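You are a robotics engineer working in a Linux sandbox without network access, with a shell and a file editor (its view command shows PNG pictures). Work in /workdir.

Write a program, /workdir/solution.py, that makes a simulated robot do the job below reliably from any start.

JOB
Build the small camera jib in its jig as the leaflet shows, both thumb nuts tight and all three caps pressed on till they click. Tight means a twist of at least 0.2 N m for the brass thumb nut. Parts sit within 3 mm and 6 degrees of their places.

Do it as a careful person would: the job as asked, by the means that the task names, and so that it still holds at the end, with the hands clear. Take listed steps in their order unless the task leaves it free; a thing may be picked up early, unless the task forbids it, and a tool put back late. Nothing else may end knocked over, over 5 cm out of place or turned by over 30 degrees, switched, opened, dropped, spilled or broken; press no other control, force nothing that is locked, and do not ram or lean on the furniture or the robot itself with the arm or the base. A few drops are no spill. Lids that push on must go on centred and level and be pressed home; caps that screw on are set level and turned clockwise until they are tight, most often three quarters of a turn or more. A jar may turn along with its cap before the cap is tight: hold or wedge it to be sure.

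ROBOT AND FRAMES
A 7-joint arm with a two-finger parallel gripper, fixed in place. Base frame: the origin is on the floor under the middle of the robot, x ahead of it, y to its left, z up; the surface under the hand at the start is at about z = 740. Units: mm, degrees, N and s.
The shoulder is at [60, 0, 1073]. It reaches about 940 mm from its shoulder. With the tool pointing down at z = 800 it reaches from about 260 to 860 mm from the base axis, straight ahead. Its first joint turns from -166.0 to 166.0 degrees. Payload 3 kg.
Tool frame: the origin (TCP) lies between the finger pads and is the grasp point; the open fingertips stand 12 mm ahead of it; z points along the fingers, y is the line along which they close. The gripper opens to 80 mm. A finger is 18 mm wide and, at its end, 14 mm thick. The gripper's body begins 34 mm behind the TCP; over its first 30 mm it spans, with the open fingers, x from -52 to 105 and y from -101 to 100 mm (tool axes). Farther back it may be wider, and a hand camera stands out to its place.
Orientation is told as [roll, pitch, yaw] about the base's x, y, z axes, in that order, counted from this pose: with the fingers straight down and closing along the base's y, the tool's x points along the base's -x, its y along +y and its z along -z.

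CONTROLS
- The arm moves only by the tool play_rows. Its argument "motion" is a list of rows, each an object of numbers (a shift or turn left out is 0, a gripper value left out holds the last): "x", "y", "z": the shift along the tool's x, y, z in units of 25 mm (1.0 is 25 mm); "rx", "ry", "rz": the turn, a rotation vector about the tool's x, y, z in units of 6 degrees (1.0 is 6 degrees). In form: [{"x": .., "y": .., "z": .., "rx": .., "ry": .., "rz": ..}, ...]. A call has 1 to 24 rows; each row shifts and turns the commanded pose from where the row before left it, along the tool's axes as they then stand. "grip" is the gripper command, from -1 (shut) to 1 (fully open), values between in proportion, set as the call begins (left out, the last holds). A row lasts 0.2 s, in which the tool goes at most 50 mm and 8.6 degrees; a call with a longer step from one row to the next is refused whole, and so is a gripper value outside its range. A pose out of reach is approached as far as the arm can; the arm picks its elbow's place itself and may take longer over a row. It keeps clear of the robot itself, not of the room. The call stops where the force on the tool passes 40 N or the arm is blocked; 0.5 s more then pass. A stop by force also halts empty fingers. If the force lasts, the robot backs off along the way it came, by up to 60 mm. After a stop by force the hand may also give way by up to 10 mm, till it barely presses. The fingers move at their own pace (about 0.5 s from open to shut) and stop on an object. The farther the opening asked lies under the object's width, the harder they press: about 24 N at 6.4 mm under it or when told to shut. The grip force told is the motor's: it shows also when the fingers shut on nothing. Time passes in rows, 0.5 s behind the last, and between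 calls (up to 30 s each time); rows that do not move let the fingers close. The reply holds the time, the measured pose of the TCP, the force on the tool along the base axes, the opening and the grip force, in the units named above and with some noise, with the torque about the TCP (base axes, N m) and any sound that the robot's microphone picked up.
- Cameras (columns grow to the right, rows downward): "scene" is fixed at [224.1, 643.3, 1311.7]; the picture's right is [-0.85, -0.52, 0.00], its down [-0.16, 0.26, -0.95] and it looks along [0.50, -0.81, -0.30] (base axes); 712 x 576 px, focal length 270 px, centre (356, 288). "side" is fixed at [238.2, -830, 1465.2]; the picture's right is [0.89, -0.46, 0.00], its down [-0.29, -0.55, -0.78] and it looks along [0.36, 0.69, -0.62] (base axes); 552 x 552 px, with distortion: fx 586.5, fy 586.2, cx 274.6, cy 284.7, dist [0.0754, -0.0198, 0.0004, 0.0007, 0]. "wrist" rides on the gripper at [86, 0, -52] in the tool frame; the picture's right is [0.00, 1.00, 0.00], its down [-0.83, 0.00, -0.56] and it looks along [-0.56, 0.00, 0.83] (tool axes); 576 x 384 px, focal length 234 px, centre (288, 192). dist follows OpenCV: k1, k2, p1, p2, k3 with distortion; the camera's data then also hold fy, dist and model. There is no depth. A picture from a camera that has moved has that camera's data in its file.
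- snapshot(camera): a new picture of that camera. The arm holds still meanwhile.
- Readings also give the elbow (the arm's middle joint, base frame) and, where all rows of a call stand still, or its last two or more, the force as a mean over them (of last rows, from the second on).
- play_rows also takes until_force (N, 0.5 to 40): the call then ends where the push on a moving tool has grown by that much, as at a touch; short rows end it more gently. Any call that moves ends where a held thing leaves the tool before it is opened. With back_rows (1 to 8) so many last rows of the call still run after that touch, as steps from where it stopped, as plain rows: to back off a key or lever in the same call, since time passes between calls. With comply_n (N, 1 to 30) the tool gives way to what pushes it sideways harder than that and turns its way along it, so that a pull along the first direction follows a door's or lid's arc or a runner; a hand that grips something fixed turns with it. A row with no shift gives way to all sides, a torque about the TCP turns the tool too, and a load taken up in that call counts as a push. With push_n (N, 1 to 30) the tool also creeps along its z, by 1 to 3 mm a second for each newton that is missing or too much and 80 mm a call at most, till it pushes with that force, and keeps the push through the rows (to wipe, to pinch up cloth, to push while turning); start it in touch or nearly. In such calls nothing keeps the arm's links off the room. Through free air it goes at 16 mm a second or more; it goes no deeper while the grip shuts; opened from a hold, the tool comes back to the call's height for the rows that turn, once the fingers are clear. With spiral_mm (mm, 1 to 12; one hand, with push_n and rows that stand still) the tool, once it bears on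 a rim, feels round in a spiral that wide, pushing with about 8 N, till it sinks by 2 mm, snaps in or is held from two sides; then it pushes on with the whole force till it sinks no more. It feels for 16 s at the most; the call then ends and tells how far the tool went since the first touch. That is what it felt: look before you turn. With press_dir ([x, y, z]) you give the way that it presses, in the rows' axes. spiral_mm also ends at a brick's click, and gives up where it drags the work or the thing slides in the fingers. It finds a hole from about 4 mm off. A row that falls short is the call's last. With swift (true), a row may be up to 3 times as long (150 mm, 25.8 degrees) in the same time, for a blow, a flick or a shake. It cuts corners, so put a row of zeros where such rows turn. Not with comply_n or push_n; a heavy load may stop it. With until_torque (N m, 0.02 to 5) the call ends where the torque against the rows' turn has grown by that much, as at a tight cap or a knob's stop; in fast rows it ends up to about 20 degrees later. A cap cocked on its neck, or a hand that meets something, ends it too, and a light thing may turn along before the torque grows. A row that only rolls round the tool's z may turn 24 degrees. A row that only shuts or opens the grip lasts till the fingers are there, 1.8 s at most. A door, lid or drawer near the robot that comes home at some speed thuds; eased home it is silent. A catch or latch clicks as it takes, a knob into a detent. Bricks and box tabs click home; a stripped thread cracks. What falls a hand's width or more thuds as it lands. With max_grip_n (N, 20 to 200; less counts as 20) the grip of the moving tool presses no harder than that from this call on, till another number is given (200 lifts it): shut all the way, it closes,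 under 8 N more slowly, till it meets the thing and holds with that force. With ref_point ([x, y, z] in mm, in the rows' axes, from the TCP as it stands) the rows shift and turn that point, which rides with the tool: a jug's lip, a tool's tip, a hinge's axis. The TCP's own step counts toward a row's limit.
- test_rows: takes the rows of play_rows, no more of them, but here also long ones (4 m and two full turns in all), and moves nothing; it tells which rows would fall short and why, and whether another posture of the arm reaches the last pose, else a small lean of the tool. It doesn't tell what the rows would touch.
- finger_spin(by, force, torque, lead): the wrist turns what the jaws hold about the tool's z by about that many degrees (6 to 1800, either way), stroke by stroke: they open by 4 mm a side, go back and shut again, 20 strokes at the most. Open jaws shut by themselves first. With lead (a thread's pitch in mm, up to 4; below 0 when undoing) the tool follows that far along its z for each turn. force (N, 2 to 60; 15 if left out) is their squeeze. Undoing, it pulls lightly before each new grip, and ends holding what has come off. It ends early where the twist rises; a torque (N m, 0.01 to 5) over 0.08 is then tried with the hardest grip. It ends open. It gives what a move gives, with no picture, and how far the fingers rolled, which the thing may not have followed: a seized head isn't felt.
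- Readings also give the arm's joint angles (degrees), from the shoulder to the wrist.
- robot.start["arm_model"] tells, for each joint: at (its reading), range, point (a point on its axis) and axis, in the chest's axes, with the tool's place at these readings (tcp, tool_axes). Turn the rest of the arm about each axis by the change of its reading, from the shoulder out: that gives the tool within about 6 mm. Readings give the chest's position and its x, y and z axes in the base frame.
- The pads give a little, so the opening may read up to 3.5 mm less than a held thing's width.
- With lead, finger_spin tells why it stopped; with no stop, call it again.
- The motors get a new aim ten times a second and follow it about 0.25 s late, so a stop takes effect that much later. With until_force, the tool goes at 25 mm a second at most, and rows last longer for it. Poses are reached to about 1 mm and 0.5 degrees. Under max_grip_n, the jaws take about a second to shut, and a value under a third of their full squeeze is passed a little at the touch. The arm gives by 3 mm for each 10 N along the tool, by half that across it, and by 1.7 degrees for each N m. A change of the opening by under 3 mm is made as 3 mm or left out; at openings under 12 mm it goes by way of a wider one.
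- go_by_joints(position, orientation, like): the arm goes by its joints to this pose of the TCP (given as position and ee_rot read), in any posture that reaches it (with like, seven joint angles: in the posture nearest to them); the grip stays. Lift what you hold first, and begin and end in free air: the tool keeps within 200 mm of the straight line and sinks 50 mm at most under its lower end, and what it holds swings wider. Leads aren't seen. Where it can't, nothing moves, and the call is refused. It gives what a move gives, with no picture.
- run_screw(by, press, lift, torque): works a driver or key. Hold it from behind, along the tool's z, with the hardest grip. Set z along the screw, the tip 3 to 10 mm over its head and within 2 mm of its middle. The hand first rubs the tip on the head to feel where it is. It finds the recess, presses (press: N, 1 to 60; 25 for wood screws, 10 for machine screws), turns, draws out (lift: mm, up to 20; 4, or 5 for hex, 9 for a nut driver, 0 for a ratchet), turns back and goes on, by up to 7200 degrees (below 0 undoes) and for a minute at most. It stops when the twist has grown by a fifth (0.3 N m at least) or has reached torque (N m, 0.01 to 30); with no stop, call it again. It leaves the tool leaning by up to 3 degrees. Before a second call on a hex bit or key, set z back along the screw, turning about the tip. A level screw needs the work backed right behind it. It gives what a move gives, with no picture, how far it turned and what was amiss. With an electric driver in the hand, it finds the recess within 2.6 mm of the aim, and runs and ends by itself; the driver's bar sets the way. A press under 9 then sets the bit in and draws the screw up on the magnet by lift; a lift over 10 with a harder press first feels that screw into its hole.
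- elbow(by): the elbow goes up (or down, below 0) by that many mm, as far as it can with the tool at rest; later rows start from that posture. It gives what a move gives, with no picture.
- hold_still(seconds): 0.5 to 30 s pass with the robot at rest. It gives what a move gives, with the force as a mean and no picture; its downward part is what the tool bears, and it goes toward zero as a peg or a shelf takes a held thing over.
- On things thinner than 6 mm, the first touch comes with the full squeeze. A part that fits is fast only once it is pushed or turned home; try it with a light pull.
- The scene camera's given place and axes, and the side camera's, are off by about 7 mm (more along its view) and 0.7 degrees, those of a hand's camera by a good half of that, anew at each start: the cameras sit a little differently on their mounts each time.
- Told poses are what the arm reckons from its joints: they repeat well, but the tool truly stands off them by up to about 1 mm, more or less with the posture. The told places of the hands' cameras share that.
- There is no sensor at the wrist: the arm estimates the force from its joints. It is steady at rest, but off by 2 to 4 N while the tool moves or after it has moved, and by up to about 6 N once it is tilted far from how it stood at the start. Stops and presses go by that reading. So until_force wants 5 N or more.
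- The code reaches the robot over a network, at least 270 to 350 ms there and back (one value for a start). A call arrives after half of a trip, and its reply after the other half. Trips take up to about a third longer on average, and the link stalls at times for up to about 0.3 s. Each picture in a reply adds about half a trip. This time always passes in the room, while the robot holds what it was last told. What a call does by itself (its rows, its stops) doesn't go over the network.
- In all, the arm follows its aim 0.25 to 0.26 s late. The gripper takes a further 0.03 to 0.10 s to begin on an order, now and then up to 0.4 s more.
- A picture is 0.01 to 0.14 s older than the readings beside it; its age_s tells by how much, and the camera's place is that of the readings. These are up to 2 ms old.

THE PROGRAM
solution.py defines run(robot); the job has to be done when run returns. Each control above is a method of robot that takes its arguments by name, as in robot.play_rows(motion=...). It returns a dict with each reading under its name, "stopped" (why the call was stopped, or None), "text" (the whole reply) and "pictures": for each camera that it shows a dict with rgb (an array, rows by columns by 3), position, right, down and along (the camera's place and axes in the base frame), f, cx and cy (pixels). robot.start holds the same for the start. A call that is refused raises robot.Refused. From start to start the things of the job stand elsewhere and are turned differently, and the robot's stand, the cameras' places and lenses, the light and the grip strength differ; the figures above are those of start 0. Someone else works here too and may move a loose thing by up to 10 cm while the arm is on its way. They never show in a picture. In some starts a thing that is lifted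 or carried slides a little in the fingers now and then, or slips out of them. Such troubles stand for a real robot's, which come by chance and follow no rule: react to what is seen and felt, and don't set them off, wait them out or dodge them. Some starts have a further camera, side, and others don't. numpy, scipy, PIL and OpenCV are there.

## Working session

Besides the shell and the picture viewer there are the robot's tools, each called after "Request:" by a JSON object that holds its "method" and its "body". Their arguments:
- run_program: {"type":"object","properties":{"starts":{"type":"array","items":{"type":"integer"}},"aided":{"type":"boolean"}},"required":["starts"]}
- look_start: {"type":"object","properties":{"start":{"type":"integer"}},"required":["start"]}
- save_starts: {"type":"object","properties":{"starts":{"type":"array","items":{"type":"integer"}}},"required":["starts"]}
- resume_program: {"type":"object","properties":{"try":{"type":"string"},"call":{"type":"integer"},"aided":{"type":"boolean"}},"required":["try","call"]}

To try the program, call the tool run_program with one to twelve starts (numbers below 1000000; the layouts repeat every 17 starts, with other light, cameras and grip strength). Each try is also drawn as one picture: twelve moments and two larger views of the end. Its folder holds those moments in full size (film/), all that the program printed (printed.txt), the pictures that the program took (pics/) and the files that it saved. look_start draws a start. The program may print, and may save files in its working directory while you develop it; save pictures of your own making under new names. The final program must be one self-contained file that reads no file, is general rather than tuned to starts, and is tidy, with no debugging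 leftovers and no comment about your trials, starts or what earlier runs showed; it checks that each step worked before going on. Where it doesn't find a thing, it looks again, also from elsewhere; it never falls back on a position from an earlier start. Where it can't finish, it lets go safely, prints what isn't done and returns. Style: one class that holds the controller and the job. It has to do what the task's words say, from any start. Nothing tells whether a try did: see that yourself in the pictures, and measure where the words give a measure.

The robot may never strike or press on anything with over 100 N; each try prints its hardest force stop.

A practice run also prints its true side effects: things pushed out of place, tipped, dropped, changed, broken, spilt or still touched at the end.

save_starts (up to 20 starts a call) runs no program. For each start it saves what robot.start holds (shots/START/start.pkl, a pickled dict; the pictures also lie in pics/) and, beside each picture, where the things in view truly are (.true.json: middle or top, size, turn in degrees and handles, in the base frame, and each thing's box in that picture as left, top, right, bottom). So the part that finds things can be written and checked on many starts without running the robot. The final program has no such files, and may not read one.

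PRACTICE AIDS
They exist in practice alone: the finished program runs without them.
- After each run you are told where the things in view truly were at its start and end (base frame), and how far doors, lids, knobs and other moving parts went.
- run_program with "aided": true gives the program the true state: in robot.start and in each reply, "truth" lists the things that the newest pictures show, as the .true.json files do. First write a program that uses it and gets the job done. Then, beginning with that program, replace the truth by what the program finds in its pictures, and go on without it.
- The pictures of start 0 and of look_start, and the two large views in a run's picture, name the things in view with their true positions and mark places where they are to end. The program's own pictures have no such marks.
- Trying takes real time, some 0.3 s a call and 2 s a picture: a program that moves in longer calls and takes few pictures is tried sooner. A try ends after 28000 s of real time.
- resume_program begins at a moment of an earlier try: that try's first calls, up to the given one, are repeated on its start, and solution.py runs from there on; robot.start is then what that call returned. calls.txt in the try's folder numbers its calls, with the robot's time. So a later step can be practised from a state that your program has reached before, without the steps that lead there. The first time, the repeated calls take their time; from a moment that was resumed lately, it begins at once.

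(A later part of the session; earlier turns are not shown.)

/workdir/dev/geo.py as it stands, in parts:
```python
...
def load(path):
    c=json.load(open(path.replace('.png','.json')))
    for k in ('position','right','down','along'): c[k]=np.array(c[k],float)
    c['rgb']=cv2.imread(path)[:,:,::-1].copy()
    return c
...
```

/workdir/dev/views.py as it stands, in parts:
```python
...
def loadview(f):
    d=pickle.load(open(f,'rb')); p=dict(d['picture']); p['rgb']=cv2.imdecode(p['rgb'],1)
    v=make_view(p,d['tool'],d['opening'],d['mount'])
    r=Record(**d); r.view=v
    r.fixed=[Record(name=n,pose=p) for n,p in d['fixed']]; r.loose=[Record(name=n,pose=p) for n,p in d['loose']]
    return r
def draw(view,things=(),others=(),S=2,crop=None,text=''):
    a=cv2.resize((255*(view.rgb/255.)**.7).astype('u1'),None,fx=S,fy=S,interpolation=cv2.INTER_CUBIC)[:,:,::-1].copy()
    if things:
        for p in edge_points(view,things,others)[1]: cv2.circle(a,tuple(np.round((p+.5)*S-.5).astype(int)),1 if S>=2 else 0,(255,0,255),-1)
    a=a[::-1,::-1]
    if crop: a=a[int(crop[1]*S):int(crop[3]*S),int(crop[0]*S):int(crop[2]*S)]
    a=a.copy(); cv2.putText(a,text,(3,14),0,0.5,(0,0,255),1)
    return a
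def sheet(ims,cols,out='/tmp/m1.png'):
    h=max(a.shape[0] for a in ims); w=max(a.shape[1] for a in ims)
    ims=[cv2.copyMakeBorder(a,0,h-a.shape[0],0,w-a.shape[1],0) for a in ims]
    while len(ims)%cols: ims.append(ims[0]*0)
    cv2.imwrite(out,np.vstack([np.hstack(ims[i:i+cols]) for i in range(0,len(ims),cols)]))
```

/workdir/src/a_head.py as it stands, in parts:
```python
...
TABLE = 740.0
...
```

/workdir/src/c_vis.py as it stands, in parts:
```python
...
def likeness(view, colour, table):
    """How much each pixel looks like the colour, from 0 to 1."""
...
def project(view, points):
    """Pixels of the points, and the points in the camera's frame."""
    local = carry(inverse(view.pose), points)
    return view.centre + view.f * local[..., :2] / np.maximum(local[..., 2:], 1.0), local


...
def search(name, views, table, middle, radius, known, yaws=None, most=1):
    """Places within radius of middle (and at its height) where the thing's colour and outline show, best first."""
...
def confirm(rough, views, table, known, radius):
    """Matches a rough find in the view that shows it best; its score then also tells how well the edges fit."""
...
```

```bash
cd /workdir && cat src/e_job.py src/y_dev.py
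```

```text
# ---------------------------------------------------------------- the job

class Trouble(Exception):
    """A step did not go as planned."""


class JibBuilder:
    """Moves the arm, keeps a map of the bench and works through the leaflet's steps."""

    def __init__(self, robot):
        self.robot = robot
        self.reading = robot.start
        self.mount = np.eye(4)
        self.table = None
        self.jig = None
        self.fixed = []
        self.loose = []
        self.held = None
        self.in_hand = None

    # ------------------------------------------------------------ moving

    @property
    def tool(self):
        rotation = Rotation.from_euler("xyz", self.reading["ee_rot"], degrees=True).as_matrix()
        return frame(self.reading["position"], rotation @ np.diag([-1.0, 1.0, -1.0]))

    @property
    def opening(self):
        return self.reading["grip_width"]

    def play(self, rows, **options):
        self.reading = self.robot.play_rows(motion=rows, **options)
        DEV.reply(self, options)  #dev
        return self.reading["stopped"]

    def follow(self, poses, **options):
        """Goes through the poses, one a row; tells why it was stopped, if it was."""
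        for first in range(0, len(poses), 24):
            part = poses[first:first + 24]
            if self.play([row(a, b) for a, b in zip([self.tool] + part, part)], **options):
                break
        return self.reading["stopped"]

    def move(self, goal, step=20.0, **options):
        return self.follow(between(self.tool, goal, step, 7.0), **options)

    def settle(self, goal):
        """Takes out what is left of the error after a move."""
        for _ in range(2):
            miss = inverse(self.tool) @ goal
            DEV.log("   miss", miss[:3, 3], Rotation.from_matrix(miss[:3, :3]).as_rotvec(degrees=True))  #dev
            if np.linalg.norm(miss[:3, 3]) < 0.8 and Rotation.from_matrix(miss[:3, :3]).magnitude() < np.radians(0.3):
                return
            self.move(goal)

    def set_jaws(self, opening):
        return self.play([{"x": 0.0}], grip=float(np.clip(opening / 40 - 1, -1, 1)))

    def push(self, force, rows=8, **options):
        """Presses straight down with the force."""
        self.play([{"x": 0.0}] * rows, push_n=force, press_dir=(-self.tool[2, :3]).tolist(), **options)

    def roll(self, angle, step, **options):
        """Turns the hand about its own axis, clockwise as seen from above."""
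        count = int(np.ceil(abs(angle) / step))
        return self.play([{"rz": angle / count / 6}] * count, **options)

    def obstacles(self, but=None):
        return cloud([thing for thing in self.fixed + self.loose if thing is not but and thing is not self.held])

    def is_clear(self, tool, points):
        if self.held and gap(KIT[self.held.name].solids, tool @ self.in_hand, points) < 7:
            return False
        return in_span(tool, -4) and room(tool, self.opening, points) > 7

    def route(self, goal):
        """The lowest clear way to the goal: up, across and down."""
        start, points = self.tool, self.obstacles()
        under = start[2, 3] - (start @ self.in_hand)[2, 3] if self.held else 15
        level = max(start[2, 3], goal[2, 3], TABLE + 58 + under)
        for rise, pull in sorted(itertools.product((0, 15, 30, 50, 80, 120), (0, 50, 100, 170)), key=sum):
            ends = [lifted(pose, level + rise - pose[2, 3]) for pose in (start, goal)]
            inward = [frame(-pull * turn("z", bearing(pose[:3, 3]))[:, 0]) @ pose for pose in ends]
            way = [ends[0], *(inward if pull else []), ends[1]]
            if all(self.is_clear(pose, points) for a, b in zip(way, way[1:]) for pose in between(a, b, 20, 8)):
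                return way + [goal]
        raise Trouble("there is no clear way")

    def travel(self, goal, **options):
        poses, last = [], self.tool
        for corner in self.route(goal):
            if not np.allclose(corner, last, atol=0.01):
                poses += between(last, corner, 40.0 if apart(last, corner) > 1 else 25.0, 7.5) + [corner]
            last = corner
        if poses and self.follow(poses[:-1], **options):
            raise Trouble(f"the arm was stopped on its way ({self.reading['stopped']})")
        if np.linalg.norm(self.tool[:3, 3] - goal[:3, 3]) > 6:
            raise Trouble("the arm fell short")

    # ------------------------------------------------------------ looking

    def look(self):
        reply = self.robot.snapshot(camera="wrist")
        picture = reply["pictures"]["wrist"]
        DEV.snap(self, reply)  #dev
        return make_view(picture, self.tool, self.opening, self.mount)

    def look_from(self, pose):
        self.travel(pose)
        return self.look()

    def look_at(self, point, distance, yaw):
        """A view of the point from the pose, as near to yaw and upright as may be, that is free and in reach."""
        points = self.obstacles()
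        choices = itertools.product(range(-180, 180, 15), (0, -12, 12, -24, 24), (1.0, 1.25, 1.6))
        for off, lean, scale in sorted(choices, key=lambda c: abs(c[0]) + 2 * abs(c[1]) + 150 * c[2]):
            pose = hand((0, 0, 0), yaw + off, lean)
            pose[:3, 3] = point - carry(pose, CAMERA + scale * distance * SIGHT)
            if pose[2, 3] > TABLE + 75 and in_reach(pose, 5) and room(pose, 80, points) > 15:
                return self.look_from(pose)
        raise Trouble("there is no place to look from")

    def survey(self, shift=0.0):
        """Pictures of the whole bench."""
        fan = [(25, 480, 950, -20), (-8, 480, 950, -20), (-42, 480, 950, -20),
               (-36, 690, 930, -5), (-10, 640, 930, -12), (16, 690, 930, -5)]
        self.set_jaws(80)
        return [self.look_from(hand((*(SHOULDER + turn("z", angle + shift) @ (out, 0, 0))[:2], height), angle + shift, lean))
                for angle, out, height, lean in fan]

    def find_jig(self):
        """Finds the jig and the leaflet, and learns from the jig how the camera sits. Gives the views."""
        for shift in (0, 15, -15):
            views = self.survey(shift)
            self.table = table_hue(views)
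            for rough in search("jig", views, self.table, (650, -100, TABLE), 400, []):
                sides = [(-50, 160, 90, 0), (-50, 160, 0, 0), (-50, 160, -90, 0), (-70, 150, 0, -22), (-30, 180, 0, 22)]
                about = [self.look_from(hand(carry(rough.pose, (x, 0, z)), heading(rough.pose) + yaw, lean))
                         for x, z, yaw, lean in sides]
                result = calibrate(about + [views[4]], rough)
                if result.used >= 4:
                    self.mount, self.jig = result.mount, Record(name="jig", pose=result.pose)
                    for view in views + about:
                        view.pose = view.told @ self.mount
                    behind = carry(self.jig.pose, (150, 30, 0))
                    yaws = heading(self.jig.pose) + np.array([-45, 45])
                    self.fixed = [self.jig] + search("leaflet", views + about, self.table, behind, 250, [self.jig], tuple(yaws))
                    DEV.log("jig", [(t.name, t.pose[:3, 3], heading(t.pose)) for t in self.fixed])  #dev
                    return views + about
        raise Trouble("the jig was not found")

    def map_parts(self, views):
        """Finds all parts that are not mounted yet."""
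        self.loose = []
        for name in list(KIT)[1:]:
            count = KIT[name].count - sum(thing.name == name for thing in self.fixed)
            if count:
                self.loose += find(name, views, self.table, (660, -130, TABLE), 520, self.fixed + self.loose, count)
        DEV.things(self.loose)  #dev

    def others(self, thing):
        return [other for other in self.fixed + self.loose if other is not thing]

    def inspect(self, thing):
        """Measures a loose part from close by, and follows it if it has been moved."""
        shape = KIT[thing.name]
        place = thing.pose[:3, 3].copy()
        yaw = bearing(place)
        if shape.half[0] > 100:
            yaw += wrap(2 * (heading(thing.pose) + 90 - yaw)) / 2
        distance = 150 + 0.45 * shape.half[0]
        self.set_jaws(80)
        for far, radius in ((distance, 12), (distance + 130, 125)):
            view = self.look_at(place + (0, 0, shape.height / 2), far, yaw)
            for found in find(thing.name, [view], self.table, place, radius, self.others(thing)):
                DEV.log("  seen", thing.name, found.pose[:3, 3], heading(found.pose), found.score, "was", place)  #dev
                thing.pose = found.pose
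                return self.inspect(thing) if far > distance else None
        raise Trouble(f"the {thing.name} is not where it was")

    # ------------------------------------------------------------ gripping

    def best_hold(self, thing, target, leans, worst=12):
        """The best way to take the part and to let go of it at target, or None."""
        shape, points, plans = KIT[thing.name], self.obstacles(but=thing), []

        def best(pose, hold, offs, lean, spares):
            own, options = cloud([Record(name=thing.name, pose=pose)]), []
            for off in offs:
                tool = holding(pose, hold, heading(pose) + off, lean)
                for spare in spares if in_reach(tool) and in_reach(lifted(tool, 60), -3) else ():
                    free = min(room(tool, hold.width + spare, points), room(tool, hold.width + spare, own) + (spare > 5) * 4)
                    if free > 1.5:
                        cost = abs(wrist_yaw(tool) - bearing(tool[:3, 3])) / 15 + 1.5 * max(0, 7 - free) + (16 - spare) / 3
                        options.append(Record(cost=cost, tool=tool, opening=hold.width + spare))
                    if free > 7:
                        break
            return min(options, key=lambda option: option.cost, default=None)

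        for hold, lean in itertools.product(GRIPS[thing.name], leans):
            cost = hold.cost + abs(lean) / 2
            if hold.cost > worst or any(plan.cost < cost + 6 for plan in plans):
                continue
            offs = range(0, 360, 15) if hold.any_yaw else (0, 180)
            for some in [offs] if shape.round else [[off] for off in offs]:
                take = best(thing.pose, hold, some, lean, (16, 10, 6))
                for early in (0, 4, 8, 12) if thing.name == "levelling bar" else (0,):
                    put = take and best(lifted(target, early), hold, some, lean, (8,))
                    if put:
                        plans.append(Record(cost=cost + take.cost + put.cost + early / 2, hold=hold, lean=lean,
                                            take=take, put=put, early=early))
        return min(plans, key=lambda plan: plan.cost, default=None)

    def pick(self, thing, plan):
        DEV.log("  pick", thing.name, plan.hold.x, plan.hold.tips, "lean", plan.lean, "yaw", wrist_yaw(plan.take.tool), wrist_yaw(plan.put.tool), "open", plan.take.opening, "early", plan.early, "cost", plan.cost)  #dev
        goal = plan.take.tool
        above = lifted(goal, np.clip(max(solid[-1] for solid in KIT[thing.name].solids) - plan.hold.tips + 5, 25, 40))
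        self.travel(above)
        self.set_jaws(plan.take.opening)
        self.settle(above)
        if self.move(goal, 5, until_force=10):
            self.move(above)
            raise Trouble(f"the fingers met something on the way to the {thing.name}")
        if self.set_jaws(0):
            self.move(lifted(self.tool, 1))
            self.set_jaws(0)
        if not -4 < self.opening - plan.hold.width < 2:
            self.set_jaws(plan.take.opening)
            self.move(above)
            raise Trouble(f"the {thing.name} did not get between the fingers")
        self.grip_most = self.reading["grip_force"]
        pose = flat(*thing.pose[:3, 3], wrist_yaw(goal)) if KIT[thing.name].round else thing.pose
        # The pads centre the part and turn it square to themselves.
        self.held, self.in_hand = thing, inverse(goal) @ pose
        self.in_hand[[0, 2], 3] = (inverse(self.tool) @ pose)[[0, 2], 3]

    def measure_hold(self, view):
        """Updates how the part sits in the fingers."""
        thing = Record(name=self.held.name, pose=self.tool @ self.in_hand)
        result = fit(view, [thing], self.tool, (2, 0.3, 0.3, 0.3, 0.5, 0.3), (2, 0, 0, 0, 0, 0), focus=60)
        wide = fit(view, [thing], self.tool, (4, 0.3, 4, 0.3, 10, 0.3), (6, 0, 6, 0, 20, 0), focus=60)
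        DEV.log("  hold", result.change, result.share, "wide", wide.change, wide.share)  #dev

    def release(self, opening):
        pose = self.tool @ self.in_hand
        self.held.pose, self.held = flat(*pose[:2, 3], TABLE, heading(pose)), None
        self.set_jaws(opening)
        self.move(lifted(self.tool, 40), 20)

    def free_spot(self, thing, yaw):
        """A place on the table, between the robot and the jig, with room about it."""
        points = self.obstacles(but=thing)
        spots = [flat(*carry(self.jig.pose, (x, y, 0)), yaw) for x in range(-310, -140, 20) for y in range(-260, 261, 20)]
        return max(spots, key=lambda spot: min(gap(KIT[thing.name].solids, spot, points), 60) - apart(spot, thing.pose) / 25)

    def set_down(self, spot):
        """Puts the held part on the table."""
        if KIT[self.held.name].round:
            spot = flat(*spot[:3, 3], heading(self.tool @ self.in_hand) + bearing(spot[:3, 3]) - bearing(self.tool[:3, 3]))
        self.travel(lifted(spot, 20) @ inverse(self.in_hand))
        self.move(lifted(spot, -2) @ inverse(self.in_hand), 4, until_force=7)
        self.release(self.opening + 14)

    def fingertips_on(self, point, but):
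        """The best pose for pressing on the point with the shut fingers."""
        points, options = self.obstacles(but), []
        for lean, off in itertools.product((0, 4, 8, 14), range(-90, 91, 15)):
            tool = holding(frame(point), grip(0, 0, 0), bearing(point) + off, lean)
            if in_reach(tool):
                options.append((min(room(tool, 0, points), 6) - abs(off) / 100 - lean / 4, tool))
        if not options:
            raise Trouble("the place is out of reach")
        return max(options, key=lambda option: option[0])[1]

    def drag_free(self, thing):
        """Draws a part that lies too close to something else away from it, with the fingertips on its top."""
        shape, points = KIT[thing.name], self.obstacles(but=thing)
        ways = [turn("z", angle)[:, 0] for angle in range(0, 360, 15)]
        way = max(ways, key=lambda way: sum(gap(shape.solids, frame(far * way) @ thing.pose, points) for far in (10, 20, 30)))
        tool = self.fingertips_on(carry(thing.pose, (0, 0, shape.height)) + 2 * way, thing)
        DEV.log("  drag", thing.name, way, wrist_yaw(tool))  #dev
        self.travel(lifted(tool, 30))
        self.set_jaws(0)
        self.move(lifted(tool, -4), 5, until_force=6)
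        slide = frame(30 * way) @ self.tool
        self.move(slide, 3, push_n=12)
        self.move(lifted(self.tool, 40))
        thing.pose = frame(25 * way) @ thing.pose

    def take(self, thing, target, leans):
        """Picks the part up so that it can be set on target, first shifting it if it lies badly. Gives the plan."""
        for _ in range(4):
            self.inspect(thing)
            plan = self.best_hold(thing, target, leans)
            if plan:
                self.pick(thing, plan)
                return plan
            spot = self.free_spot(thing, heading(target))
            plan = self.best_hold(thing, spot, (0, 6, 12, 18, 24, -18, -24, -30, -36, -42, -48), worst=99)
            if plan:
                self.pick(thing, plan)
                self.set_down(spot)
            else:
                self.drag_free(thing)
        raise Trouble(f"the {thing.name} cannot be gripped")

    # ------------------------------------------------------------ mounting

    def put_on(self, thing, target, anchors, top):
        """Sets the part on target, which lies below the height top of the pins or the rim that guide it."""
        plan = self.take(thing, target, (0,) if thing.name == "thumb nut" else (0, 3, 6, 12))
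        if KIT[thing.name].round:
            target = flat(*target[:3, 3], wrist_yaw(plan.put.tool))
        clear = top - target[2, 3] + 9
        self.travel(lifted(target, clear) @ inverse(self.in_hand))
        view = self.look()
        self.measure_hold(view)
        held = Record(name=thing.name, pose=self.tool @ self.in_hand)
        local = fit(view, anchors, target, (1, 1, 0.1, 0, 0, 0.1), (2, 2, 0, 0, 0, 0), self.others(thing) + [held], 60)
        DEV.log("  local", local.change, local.share)  #dev
        goal = target @ inverse(self.in_hand)
        self.settle(lifted(goal, clear))
        if "cap" in thing.name:
            self.move(lifted(goal, 5), 3)
            for force in (10, 16, 22, 28):
                self.push(force, comply_n=3)
                DEV.log("  pressed", force, (self.tool @ self.in_hand)[:3, 3] - target[:3, 3])  #dev
                if self.reading.get("heard"):
                    break
            self.push(3)
            return plan
        for attempt in range(1 if thing.name == "thumb nut" else 3):
            if attempt == 1 and not plan.early:
                self.push(10, spiral_mm=4)
                DEV.log("TEXT", self.reading["text"].split("chest axes")[1])
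            else:
                self.move(lifted(self.tool, goal[2, 3] + (plan.early or -3) - self.tool[2, 3]), 4, until_force=12)
            DEV.log("  down", (self.tool @ self.in_hand)[:3, 3] - target[:3, 3])  #dev
            if self.tool[2, 3] - goal[2, 3] < plan.early + 1.5:
                break
        return plan

    def screw_down(self, target):
        def angle(what):
            self.look()
            things = DEV.truth["things"] if isinstance(DEV.truth, dict) else DEV.truth
            DEV.log("  test", what, [(t.get("centre"), t.get("yaw")) for t in things if "nut" in t["name"]
                                     and np.linalg.norm(np.subtract(t["centre"][:2], target[:2, 3])) < 20] or str(things)[:300])

        def stroke(sweep, tips=6.5, **options):
            self.follow(between(self.tool, hand((*xy, target[2, 3] + 12 + tips), -95 + sweep), 20, 8))
            self.set_jaws(0)
            count = int(sweep / 12) + 1
            self.play([{"rz": sweep / count / 6, "z": 1.5 / 25 / count}] * count, **options)
            before = self.reading["torque"][2]
            self.set_jaws(36)
            return round(before - self.reading["torque"][2], 2)

        first = sum(t.name == "thumb nut" for t in self.fixed) == 0
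        angle("set on")
        self.play([{"x": 0.0}], max_grip_n=20)
        self.play([{"rz": 95 / 8 / 6, "z": 2 / 25 / 8}] * 8)
        xy = self.tool[:2, 3].copy()
        self.set_jaws(36)
        for _ in range(12):
            stroke(185)
            xy = self.tool[:2, 3].copy()
        angle("run down")

        def loosen():
            self.follow(between(self.tool, hand((*xy, target[2, 3] + 18.5), -60), 20, 8))
            self.set_jaws(0)
            self.roll(-40, 8)
            self.set_jaws(36)

        def top(force, opening, sweep=90, step=6, off=0):
            self.move(lifted(self.tool, target[2, 3] + 16 + 12 + 5 - self.tool[2, 3]))
            self.set_jaws(opening)
            self.follow(between(self.tool, hand((*xy, target[2, 3] + 16 + 12 + 5), -90 + sweep), 20, 8))
            self.move(lifted(self.tool, -7), 2)
            self.push(min(force, 30), comply_n=3)
            if force > 30:
                self.play([{"z": (force - 30) / 2.3 / 25}])
            t0 = self.reading["torque"][2]
            stop = self.roll(sweep, step, **({"push_n": force} if force <= 30 else {}))
            t1, f, w = self.reading["torque"][2], self.reading["ft_force"], self.opening
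            self.push(2)
            self.move(lifted(self.tool, 8))
            self.set_jaws(36)
            return round(t1 - t0, 2), f, w, stop and stop[:40]

        def pushed(tips, force):
            self.follow(between(self.tool, hand((*xy, target[2, 3] + 12 + tips), -30), 20, 8))
            self.set_jaws(0)
            self.roll(60, 12, push_n=force)
            z = self.tool[2, 3]
            self.push(2)
            self.set_jaws(36)
            return z

        self.play([{"x": 0.0}], max_grip_n=200)
        def slide():
            self.follow(between(self.tool, hand((*xy, target[2, 3] + 12 + 8.5), -30), 20, 8))
            self.set_jaws(0)
            out = []
            for _ in range(6):
                self.play([{"z": 1.25 / 25}] * 2)
                out.append((round(self.tool[2, 3] - target[2, 3] - 12, 1), self.reading["ft_force"][2]))
            self.push(3)
            self.set_jaws(36)
            return out

        def weak(test):
            self.play([{"x": 0.0}], max_grip_n=20)
            out = test()
            self.play([{"x": 0.0}], max_grip_n=200)
            return out

        def caught(force):
            self.follow(between(self.tool, hand((*xy, target[2, 3] + 12 + 5), 0), 20, 8))
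            self.set_jaws(0)
            self.push(force)
            z0 = self.tool[2, 3] - target[2, 3] - 12
            self.roll(90, 10, push_n=force)
            z = self.tool[2, 3] - target[2, 3] - 12
            self.push(2)
            self.set_jaws(36)
            return round(z0, 1), round(z, 1)

        tests = [("side 20", lambda: weak(lambda: stroke(90)))]
        for opening in (0, 6, 10, 14, 18):
            tests += [(f"top 30 {opening} {sweep}", lambda opening=opening, sweep=sweep: top(30, opening, sweep, 8)) for sweep in ((90, 170) if first else (170,))]
        if not first:
            tests += [(f"caught {force}", lambda force=force: weak(lambda: caught(force))) for force in (8, 14, 20)]
            tests += [("top 35 10", lambda: top(35, 10, 170, 8)), ("top 20 10", lambda: top(20, 10, 170, 8))]
        for name, test in tests:
            loosen()
            angle((name, test()))
        loosen()
        angle("loose")
        if not first:
            self.move(lifted(self.tool, 40))
            raise Trouble("end of experiment")

    def check(self, thing, target):
        view = self.look_at(target[:3, 3] + (0, 0, 8), 150 + 0.45 * KIT[thing.name].half[0], bearing(target[:3, 3]))
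        model = Record(name=thing.name, pose=target)
        result = fit(view, [model], target, (2, 2, 0.1, 0.1, 0.1, 1), (3, 3, 0, 0, 0, 0), self.others(thing))
        rise = fit(view, [model], target, (0.3, 0.3, 4, 1, 1, 0.3), (0, 0, 10, 0, 0, 0), self.others(thing))
        DEV.log("  check", thing.name, result.change, result.share, "rise", rise.change, rise.share)  #dev
        return result

    def nearest(self, name):
        things = [thing for thing in self.loose if thing.name == name]
        if not things:
            raise Trouble(f"no {name} was found")
        return min(things, key=lambda thing: apart(thing.pose, self.tool))

    def mounted(self, name):
        return next(thing for thing in self.fixed if thing.name == name)

    def mount_part(self, name, target, anchors, top):
        thing = self.nearest(name)
        plan = self.put_on(thing, target, anchors, top)
        if name == "thumb nut":
            self.screw_down(target)
        self.release(plan.put.opening)
        self.set_jaws(80)
        thing.pose = target
        result = self.check(thing, target)
        thing.pose = flat(*(result.motion @ target)[:2, 3], target[2, 3], heading(result.motion @ target))
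        self.loose.remove(thing)
        self.fixed.append(thing)

    def steps(self):
        jig = self.jig.pose
        yield "mast bracket", jig @ flat(-1.5, 55, 12), [self.jig], TABLE + 18
        yield "camera bracket", jig @ flat(6.5, -185, 12), [self.jig], TABLE + 18
        mast, cam = self.mounted("mast bracket"), self.mounted("camera bracket")
        pins = [[carry(bracket.pose, (solid[1], 0, solid[4])) for solid in KIT[bracket.name].solids[2:]] for bracket in (mast, cam)]
        for bracket, pair in zip((mast, cam), pins):
            for pin in pair[::-1]:
                yield "spacer", flat(*pin[:2], TABLE + 26), [bracket], pin[2]
        for name, a, b in zip(("boom", "levelling bar"), *pins):
            holes = [mark[1] for mark in KIT[name].marks]
            pose = flat(*(a + b)[:2] / 2, TABLE + 34, np.degrees(np.arctan2(*(b - a)[1::-1]))) @ flat(-np.mean(holes), 0, 0)
            yield name, pose, [mast, cam], b[2]
        for name, bracket, pair in zip(("thumb nut", "pin cap"), (mast, cam), pins):
            for pin in pair[::-1]:
                yield name, flat(*pin[:2], TABLE + 46), [bracket], pin[2]
        boom = self.mounted("boom")
        post = carry(boom.pose, (-185, 0, 49.5))
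        for name, height in (("large counterweight", 46), ("small counterweight", 60), ("post cap", 72)):
            yield name, flat(*post[:2], TABLE + height), [boom], post[2]

    def build(self):
        self.map_parts(self.find_jig())
        for number, step in enumerate(self.steps()):
            DEV.log("STEP", number, step[0], "t", self.reading["time_s"])  #dev
            self.mount_part(*step)


def run(robot):
    JibBuilder(robot).build()


import pickle
np.set_printoptions(precision=2, suppress=True, linewidth=220)


class Dev:
    calls = 0

    def log(self, *a):
        with open("log.txt", "a") as f:
            print(f"[{self.calls}]", *[round(float(x), 2) if isinstance(x, (float, np.floating)) else x for x in a], file=f)

    def reply(self, b, options, full=False):
        self.calls += 1
        r = b.reading
        extra = {k: v for k, v in r.items() if k not in ("position", "ee_rot", "ft_force", "torque", "grip_width", "grip_force",
                 "joint angles", "stopped", "text", "time_s", "elbow", "chest position", "chest axes", "pictures", "truth", "mean force")
                 and "joints allow" not in k and "stopped" not in k and "stops so far" not in k}
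        self.log("    >", " ".join(f"{k}={v:.2g}" for k, v in options.items() if k != "press_dir"), r["position"], r["ee_rot"], "F", r["ft_force"], "T", r["torque"], "w", r["grip_width"], r["grip_force"],
                 "STOP " + r["stopped"].split("; the commanded")[0].replace("the force on the tool changed by as much as was asked", "force").replace("stopped in ", "") if r["stopped"] else "", ("EXTRA", extra) if extra else "")
        if full:
            self.log("TEXT", repr(r["text"]))

    def snap(self, b, reply):
        self.calls += 1
        picture = dict(reply["pictures"]["wrist"])
        picture["rgb"] = cv2.imencode(".png", np.asarray(picture["rgb"]))[1]
        self.truth = reply.get("truth")
        pickle.dump(dict(picture=picture, tool=b.tool, opening=b.opening, mount=b.mount, table=b.table, truth=self.truth,
                         held=b.held and b.held.name, in_hand=b.in_hand, fixed=[(t.name, t.pose) for t in b.fixed],
                         loose=[(t.name, t.pose) for t in b.loose if t is not b.held]), open(f"view_{self.calls:03d}.pkl", "wb"))

    def things(self, things):
        self.log("map", "; ".join(f"{t.name} {t.pose[0, 3]:.0f},{t.pose[1, 3]:.0f} {heading(t.pose):.0f} s{t.score:.2f}" for t in things))


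DEV = Dev()
```

```bash
cd /workdir; ls dev runs shots | head -100; cat dev/views.py; cat dev/build.sh
```

```text
dev:
base.py
build.sh
geo.py
meas.py
mont.py
off.py
truth.py
views.py

runs:
002_start1
003_start0
004_start0
005_start0
006_start1
006_start2
006_start3
006_start4
006_start5
006_start6
006_start7
006_start8
006_start9
007_start0
008_start0
009_start0
010_start0
011_start0
011_start3
011_start7
012_start3
012_start7
013_start3
013_start7
014_start3
014_start7
015_start7
016_start3
016_start7
017_start7
018_start7
019_start7
020_start3

shots:
0
1
10
11
12
13
14
15
16
2
3
4
5
6
7
8
9
import sys,glob,time,pickle; sys.path[:0]=['/workdir/dev','/workdir']
from solution import *
def loadview(f):
    d=pickle.load(open(f,'rb')); p=dict(d['picture']); p['rgb']=cv2.imdecode(p['rgb'],1)
    v=make_view(p,d['tool'],d['opening'],d['mount'])
    r=Record(**d); r.view=v
    r.fixed=[Record(name=n,pose=p) for n,p in d['fixed']]; r.loose=[Record(name=n,pose=p) for n,p in d['loose']]
    return r
def draw(view,things=(),others=(),S=2,crop=None,text=''):
    a=cv2.resize((255*(view.rgb/255.)**.7).astype('u1'),None,fx=S,fy=S,interpolation=cv2.INTER_CUBIC)[:,:,::-1].copy()
    if things:
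        for p in edge_points(view,things,others)[1]: cv2.circle(a,tuple(np.round((p+.5)*S-.5).astype(int)),1 if S>=2 else 0,(255,0,255),-1)
    a=a[::-1,::-1]
    if crop: a=a[int(crop[1]*S):int(crop[3]*S),int(crop[0]*S):int(crop[2]*S)]
    a=a.copy(); cv2.putText(a,text,(3,14),0,0.5,(0,0,255),1)
    return a
def sheet(ims,cols,out='/tmp/m1.png'):
    h=max(a.shape[0] for a in ims); w=max(a.shape[1] for a in ims)
    ims=[cv2.copyMakeBorder(a,0,h-a.shape[0],0,w-a.shape[1],0) for a in ims]
    while len(ims)%cols: ims.append(ims[0]*0)
    cv2.imwrite(out,np.vstack([np.hstack(ims[i:i+cols]) for i in range(0,len(ims),cols)]))
#!/bin/sh
cd /workdir && cat src/[a-y]_*.py > solution.py && python3 -c "import solution"
```

View /workdir/start0/pics/000_side.png

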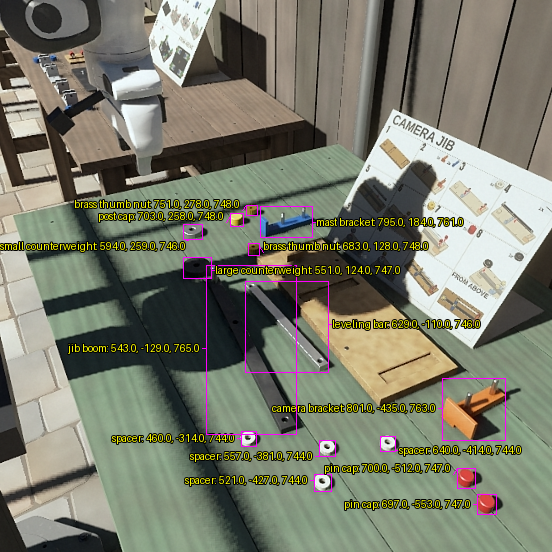

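```bash
cd /workdir && grep -E "STEP|hold|local|check|down|pressed" runs/014_start7/log.txt | cut -c1-170 | head -120; ls runs/014_start7 | head -20 | tr '\n' ' '; tail -3 runs/014_start7/calls.txt | cut -c1-200
```

```text
[23] STEP 0 mast bracket t 42.4
[32]   hold [-0.3   0.84 -0.16 -0.29  0.62 -0.08] 0.57 wide [ 2.    0.5   5.39 -0.12 -0.27 -0.28] 0.47
[32]   local [ 0.6   0.11 -0.01 -0.    0.   -0.01] 0.81
[35]   down [ 0.27 -0.22 -0.32]
[40]   check mast bracket [ 0.28  0.83 -0.03 -0.02  0.01 -0.08] 0.87 rise [-0.06  0.19  3.48 -1.19 -0.77 -0.05] 0.79
[40] STEP 1 camera bracket t 84.2
[63]   hold [-0.22  0.99 -0.13  0.15 -0.21 -0.  ] 0.81 wide [-0.15  0.93 -0.24  0.05 -0.23 -0.09] 0.79
[63]   local [ 0.5   0.61 -0.02 -0.    0.   -0.03] 0.83
[66]   down [ 0.18 -0.3   2.19]
[67]   down [ 0.09 -0.31 -0.44]
[72]   check camera bracket [-0.23  0.79 -0.01 -0.01  0.01  0.18] 0.85 rise [-0.07  0.27 -0.8  -0.91  0.02  0.14] 0.84
[72] STEP 2 spacer t 152.0
[81]   hold [-2.42  0.16 -0.06 -0.02  0.05  0.  ] 0.33 wide [-0.83  0.15 -1.45 -0.03  2.74  0.  ] 0.32
[81]   local [-0.64  0.03 -0.02 -0.   -0.    0.01] 0.94
[84]   down [-0.03 -0.68 25.31]
[85]   down [-2.88 -0.42 -0.91]
[90]   check spacer [-0.86 -0.4  -0.   -0.   -0.   -0.  ] 0.91 rise [-0.18 -0.29 -1.39  0.06 -0.57 -0.  ] 0.9
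[90] STEP 3 spacer t 186.3
[101]   hold [-0.9   0.21 -0.03 -0.05  0.08  0.  ] 0.52 wide [ 1.08  0.2  -1.97 -0.05  3.64  0.  ] 0.64
[101]   local [-0.35  0.27  0.   -0.    0.   -0.  ] 0.93
[104]   down [ 0.4  -0.07 26.7 ]
[105]   down [-0.3  -0.72 -0.4 ]
[110]   check spacer [ 0.4   0.05  0.   -0.   -0.01  0.  ] 0.9 rise [ 0.01  0.07  0.56 -0.21 -0.43 -0.  ] 0.9
[110] STEP 4 spacer t 218.9
[120]   hold [-1.33  0.01 -0.04  0.    0.06 -0.  ] 0.4 wide [ 0.6   0.08 -1.8  -0.02  3.35  0.  ] 0.47
[120]   local [ 1.26 -0.08 -0.02 -0.    0.    0.01] 0.85
[123]   down [-0.29 -0.34  0.3 ]
[128]   check spacer [ 0.19  0.39  0.   -0.    0.    0.  ] 0.79 rise [ 0.1   0.29  0.04 -0.48  0.11  0.  ] 0.76
[128] STEP 5 spacer t 247.3
[138]   hold [ 0.18  0.07  0.01 -0.02  0.05  0.  ] 0.23 wide [ 1.52  0.2  -1.69 -0.03  3.97  0.01] 0.38
[138]   local [ 0.19  0.38 -0.01 -0.   -0.    0.  ] 0.92
[139]   down [ 0.31 -0.11  0.  ]
[144]   check spacer [ 0.17  0.55  0.   -0.   -0.    0.  ] 0.74 rise [ 0.16  0.38  0.02 -0.62 -0.01 -0.  ] 0.77
[144] STEP 6 boom t 274.3
[155]   hold [ 0.26  0.13  0.5   0.03 -0.46  0.28] 0.88 wide [-0.13  0.15  1.21 -0.   -0.17  0.26] 0.91
[155]   local [ 0.14  0.08  0.   -0.   -0.    0.04] 0.79
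[157]   down [ 0.36  0.19 -0.1 ]
[162]   check boom [ 0.36 -0.24 -0.05  0.05  0.01  0.12] 0.78 rise [ 0.01  0.32 -0.65  1.09 -0.13  0.03] 0.87
[162] STEP 7 levelling bar t 308.6
[191]   hold [-0.02  0.16  0.22 -0.    0.07  0.24] 0.86 wide [-0.07  0.11  1.51 -0.01 -0.5   0.15] 0.95
[191]   local [ 0.29  0.5   0.   -0.   -0.    0.01] 0.0
[194]   down [ 0.39 -0.14  0.  ]
[199]   check levelling bar [ 0.15  0.01 -0.01  0.02 -0.    0.1 ] 0.78 rise [-0.01  0.18 -0.06  0.65 -0.12  0.02] 0.79
[199] STEP 8 thumb nut t 377.3
[223]   hold [-0.45  0.63 -0.03 -0.05 -0.19  0.01] 0.67 wide [-1.76  0.78  0.86 -0.09 -1.48  0.  ] 0.77
[223]   local [-0.18 -0.11 -0.01 -0.   -0.   -0.03] 0.95
[225]   down [ 0.86 -0.61  6.  ]
[331]   check thumb nut [-0.13  0.07 -0.    0.   -0.    0.  ] 0.9 rise [-0.    0.04 -0.16 -0.02 -0.05 -0.  ] 0.91
[331] STEP 9 thumb nut t 708.1
[342]   hold [-0.44  0.49  0.02 -0.06 -0.11  0.  ] 0.71 wide [-1.49  0.6   0.72 -0.06 -1.76  0.  ] 0.69
[342]   local [ 0.47 -0.1  -0.   -0.   -0.   -0.01] 0.96
[343]   down [-0.24 -1.02  7.1 ]
[449]   check thumb nut [ 0.02 -0.02  0.01  0.   -0.01 -0.  ] 0.98 rise [-0.05 -0.01  0.25  0.04 -0.39 -0.  ] 0.99
[449] STEP 10 pin cap t 1011.8
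[459]   hold [-2.06  0.07 -0.09  0.02 -0.   -0.  ] 0.4 wide [ 0.35  0.03 -4.38 -0.02  9.61  0.  ] 0.55
[459]   local [ 0.41 -0.24 -0.01  0.    0.   -0.01] 0.58
[462]   pressed 10 [ 0.05 -0.55  1.3 ]
[463]   pressed 16 [-0.32 -0.92 -0.1 ]
[469]   check pin cap [-0.11  0.03 -0.01  0.   -0.01  0.  ] 0.85 rise [ 0.11 -0.01 -0.2   0.12 -0.38 -0.  ] 0.85
[469] STEP 11 pin cap t 1045.7
[480]   hold [-1.25  0.13 -0.04 -0.01 -0.06  0.  ] 0.43 wide [ 2.79  0.17 -3.49 -0.03  6.11  0.  ] 0.64
[480]   local [ 0.15 -0.05  0.01 -0.    0.    0.01] 0.83
[484]   pressed 10 [-0.49 -0.44  0.8 ]
[485]   pressed 16 [-0.69 -0.8  -0.2 ]
[491]   check pin cap [-0.65  0.29  0.   -0.01 -0.   -0.  ] 0.97 rise [-0.13  0.02 -0.69 -0.45 -0.41 -0.  ] 0.95
[491] STEP 12 large counterweight t 1081.6
[500]   hold [-0.04  0.57  0.04 -0.06 -0.17 -0.  ] 0.84 wide [-0.24  0.57  0.18 -0.06 -0.32 -0.  ] 0.81
[500]   local [-0.97  0.22 -0.03  0.   -0.   -0.04] 0.94
[502]   down [-0.19 -0.43 -0.1 ]
[507]   check large counterweight [-1.24  0.01 -0.05 -0.01  0.02  0.  ] 0.72 rise [ 0.09  0.05 -1.77  0.41 -0.62  0.  ] 0.89
[507] STEP 13 small counterweight t 1111.0
[517]   hold [ 0.27  0.68  0.02 -0.03 -0.29 -0.01] 0.8 wide [ 0.74  0.13 -1.12 -0.05  1.85 -0.  ] 0.64
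[517]   local [-0.66 -0.13 -0.01  0.   -0.   -0.01] 0.68
[520]   down [ 0.36 -0.81 -0.  ]
[525]   check small counterweight [ 0.07  0.07 -0.02  0.    0.    0.  ] 0.81 rise [ 0.22  0.09 -0.35  0.12 -0.02  0.  ] 0.81
[525] STEP 14 post cap t 1141.0
[536]   hold [-0.4   0.33  0.1  -0.09 -0.42 -0.  ] 0.76 wide [-1.36  0.55  0.8  -0.07 -1.52 -0.01] 0.93
[536]   local [-0.7  -0.27 -0.01  0.   -0.   -0.01] 0.67
[540]   pressed 10 [ 0.14 -1.15  0.21]
[546]   check post cap [-0.23 -0.23 -0.01 -0.   -0.01  0.  ] 0.91 rise [ 0.12 -0.2  -0.38 -0.08 -0.43  0.  ] 0.94
calls.txt film film.png log.txt pics printed.txt solution.py view_003.pkl view_005.pkl view_007.pkl view_009.pkl view_011.pkl view_013.pkl view_015.pkl view_017.pkl view_019.pkl view_021.pkl view_023.pkl view_026.pkl view_032.pkl 544 1172.2 s play_rows
545 1173.9 s play_rows
546 1174.3 s snapshot
```

```bash
cd /workdir && grep -E "test" runs/020_start3/log.txt | cut -c1-190 | head -40; grep -n "test" runs/020_start3/log.txt | head -3
```

```text
[175]   test set on [([793.0, -75.0, 801.0], -118.0)]
[227]   test run down [([793.0, -75.0, 794.0], -133.0)]
[239]   test ('side 20', -0.02) [([793.0, -75.0, 794.0], -132.0)]
[253]   test ('top 30 0 90', (0.15, [-3.1, -4.1, 31.2], 0.0, None)) [([793.0, -75.0, 794.0], -134.0)]
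[267]   test ('top 30 0 170', (0.04, [-1.8, -4.1, 29.5], 0.0, None)) [([793.0, -75.0, 794.0], -135.0)]
[281]   test ('top 30 6 90', (0.05, [0.7, -1.4, 28.7], 5.6, None)) [([793.0, -75.0, 794.0], -134.0)]
[295]   test ('top 30 6 170', (0.2, [-2.8, -0.5, 33.3], 5.2, None)) [([793.0, -75.0, 794.0], -138.0)]
[309]   test ('top 30 10 90', (0.33, [-4.7, 2.6, 33.2], 9.4, None)) [([793.0, -75.0, 794.0], -138.0)]
[323]   test ('top 30 10 170', (0.07, [-0.7, -4.2, 29.9], 9.4, None)) [([793.0, -75.0, 794.0], -136.0)]
[337]   test ('top 30 14 90', (0.2, [-2.2, -7.4, 31.8], 14.0, None)) [([793.0, -75.0, 794.0], -132.0)]
[351]   test ('top 30 14 170', (0.01, [-1.9, -0.4, 31.6], 13.3, None)) [([793.0, -75.0, 794.0], -139.0)]
[365]   test ('top 30 18 90', (0.1, [-2.8, -8.8, 31.0], 18.2, None)) [([793.0, -75.0, 794.0], -127.0)]
[379]   test ('top 30 18 170', (-0.04, [3.1, -2.2, 29.5], 17.5, None)) [([793.0, -75.0, 794.0], -136.0)]
[384]   test loose [([793.0, -75.0, 794.0], -97.0)]
[415]   test set on [([738.0, -75.0, 801.0], -129.0)]
[467]   test run down [([738.0, -75.0, 794.0], -147.0)]
[479]   test ('side 20', 0.09) [([738.0, -75.0, 794.0], -147.0)]
[493]   test ('top 30 0 170', (0.3, [-0.6, -5.9, 30.7], 0.0, None)) [([738.0, -75.0, 794.0], -147.0)]
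[507]   test ('top 30 6 170', (0.22, [2.1, -2.4, 28.9], 5.6, None)) [([738.0, -75.0, 794.0], -150.0)]
[521]   test ('top 30 10 170', (0.14, [-1.7, -0.3, 30.6], 10.5, None)) [([738.0, -75.0, 794.0], -150.0)]
[535]   test ('top 30 14 170', (0.01, [-2.0, 0.7, 3.0], 13.6, 'stopped in row 13: the force on the tool')) [([738.0, -75.0, 794.0], -152.0)]
[549]   test ('top 30 18 170', (0.11, [0.9, -4.3, 30.5], 17.8, None)) [([738.0, -75.0, 794.0], -147.0)]
[562]   test ('caught 8', (np.float64(5.3), np.float64(5.6))) [([738.0, -75.0, 794.0], -147.0)]
[575]   test ('caught 14', (np.float64(5.2), np.float64(5.1))) [([738.0, -75.0, 794.0], -148.0)]
[588]   test ('caught 20', (np.float64(5.2), np.float64(1.5))) [([738.0, -75.0, 794.0], -149.0)]
[603]   test ('top 35 10', (0.2, [-1.1, -1.8, 33.4], 10.1, None)) [([738.0, -75.0, 794.0], -153.0)]
[617]   test ('top 20 10', (0.02, [-3.3, -3.2, 21.4], 9.4, None)) [([738.0, -75.0, 794.0], -145.0)]
[622]   test loose [([738.0, -75.0, 794.0], -104.0)]
241:[175]   test set on [([793.0, -75.0, 801.0], -118.0)]
293:[227]   test run down [([793.0, -75.0, 794.0], -133.0)]
305:[239]   test ('side 20', -0.02) [([793.0, -75.0, 794.0], -132.0)]
```

```bash
cd /workdir && cat > /tmp/t1.py <<'EOF'
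import sys; sys.path[:0]=['/workdir/dev']
from views import *
import json
fs=sorted(glob.glob('runs/012_start3/view_*.pkl'))
R=[loadview(f) for f in fs[:12]]
mount=R[11].mount; table=R[11].table
views=[r.view for r in R[:11]]
for v in views: v.pose=v.told@mount
known=R[11].fixed+R[11].loose
print([(t.name,t.pose[:2,3].round()) for t in known])
tr=json.load(open(glob.glob('shots/3/pics/*scene.true.json')[0]))
tr=tr['things'] if isinstance(tr,dict) else tr
print([(t['name'],t.get('centre')) for t in tr if 'post' in t['name'] or 'nut' in t['name']])
kn=[t for t in known if t.name not in('thumb nut','pin cap','spacer')]
for r in search('post cap',views,table,(660,-130,TABLE),520,kn,most=5):
    c=confirm(r,views,table,kn,20); print(r.pose[:2,3],r.score,c.pose[:2,3],c.score)
EOF
python3 /tmp/t1.py
```

```text
[('jig', array([ 752., -131.])), ('leaflet', array([ 934., -177.])), ('boom', array([ 537., -102.])), ('levelling bar', array([628., -54.])), ('mast bracket', array([834., 156.])), ('camera bracket', array([ 751., -435.])), ('large counterweight', array([473.,  17.])), ('small counterweight', array([688., 125.])), ('thumb nut', array([825., 242.])), ('thumb nut', array([632., 124.])), ('pin cap', array([ 630., -518.])), ('pin cap', array([ 718., -530.])), ('spacer', array([ 523., -373.])), ('spacer', array([ 591., -295.])), ('spacer', array([ 446., -337.])), ('spacer', array([ 598., -445.]))]
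[('brass thumb nut', [630.0, 125.0, 748.0]), ('brass thumb nut', [822.0, 242.0, 748.0]), ('post cap', [537.0, 166.0, 748.0])]
[631.5 122. ] 0.771767795085907 [631.28 123.35] 0.1733413044410416
[831. 242.] 0.5693639516830444 [826.59 240.54] 0.28089925312414404
```

```bash
cd /workdir && cat >> /tmp/t1.py <<'EOF'
ims=[]
for i,v in enumerate(views):
    p,l=project(v,np.array([537,166,750.]))
    if l[2]>0 and 20<p[0]<556 and 20<p[1]<364:
        x,y=576-p[0],384-p[1]
        ims.append(draw(v,S=4,crop=(max(0,x-35),max(0,y-35),x+35,y+35),text=str(i)))
        q=p.round().astype(int)
        print(i,v.rgb[q[1],q[0]],v.tint[q[1],q[0]]-table[0],v.warmth[q[1],q[0]]-table[1],likeness(v,'yellow',table)[q[1],q[0]])
sheet(ims,4)
EOF
python3 /tmp/t1.py | tail -8
```

```text
[('jig', array([ 752., -131.])), ('leaflet', array([ 934., -177.])), ('boom', array([ 537., -102.])), ('levelling bar', array([628., -54.])), ('mast bracket', array([834., 156.])), ('camera bracket', array([ 751., -435.])), ('large counterweight', array([473.,  17.])), ('small counterweight', array([688., 125.])), ('thumb nut', array([825., 242.])), ('thumb nut', array([632., 124.])), ('pin cap', array([ 630., -518.])), ('pin cap', array([ 718., -530.])), ('spacer', array([ 523., -373.])), ('spacer', array([ 591., -295.])), ('spacer', array([ 446., -337.])), ('spacer', array([ 598., -445.]))]
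[('brass thumb nut', [630.0, 125.0, 748.0]), ('brass thumb nut', [822.0, 242.0, 748.0]), ('post cap', [537.0, 166.0, 748.0])]
[631.5 122. ] 0.771767795085907 [631.28 123.35] 0.1733413044410416
[831. 242.] 0.5693639516830444 [826.59 240.54] 0.28089925312414404
0 [252. 248. 186.] 0.03880456 0.087735444 0.3081716
1 [253. 246. 188.] 0.053722046 0.08468224 0.24543025
6 [31. 23. 16.] 0.19773118 0.18068916 0.0
```

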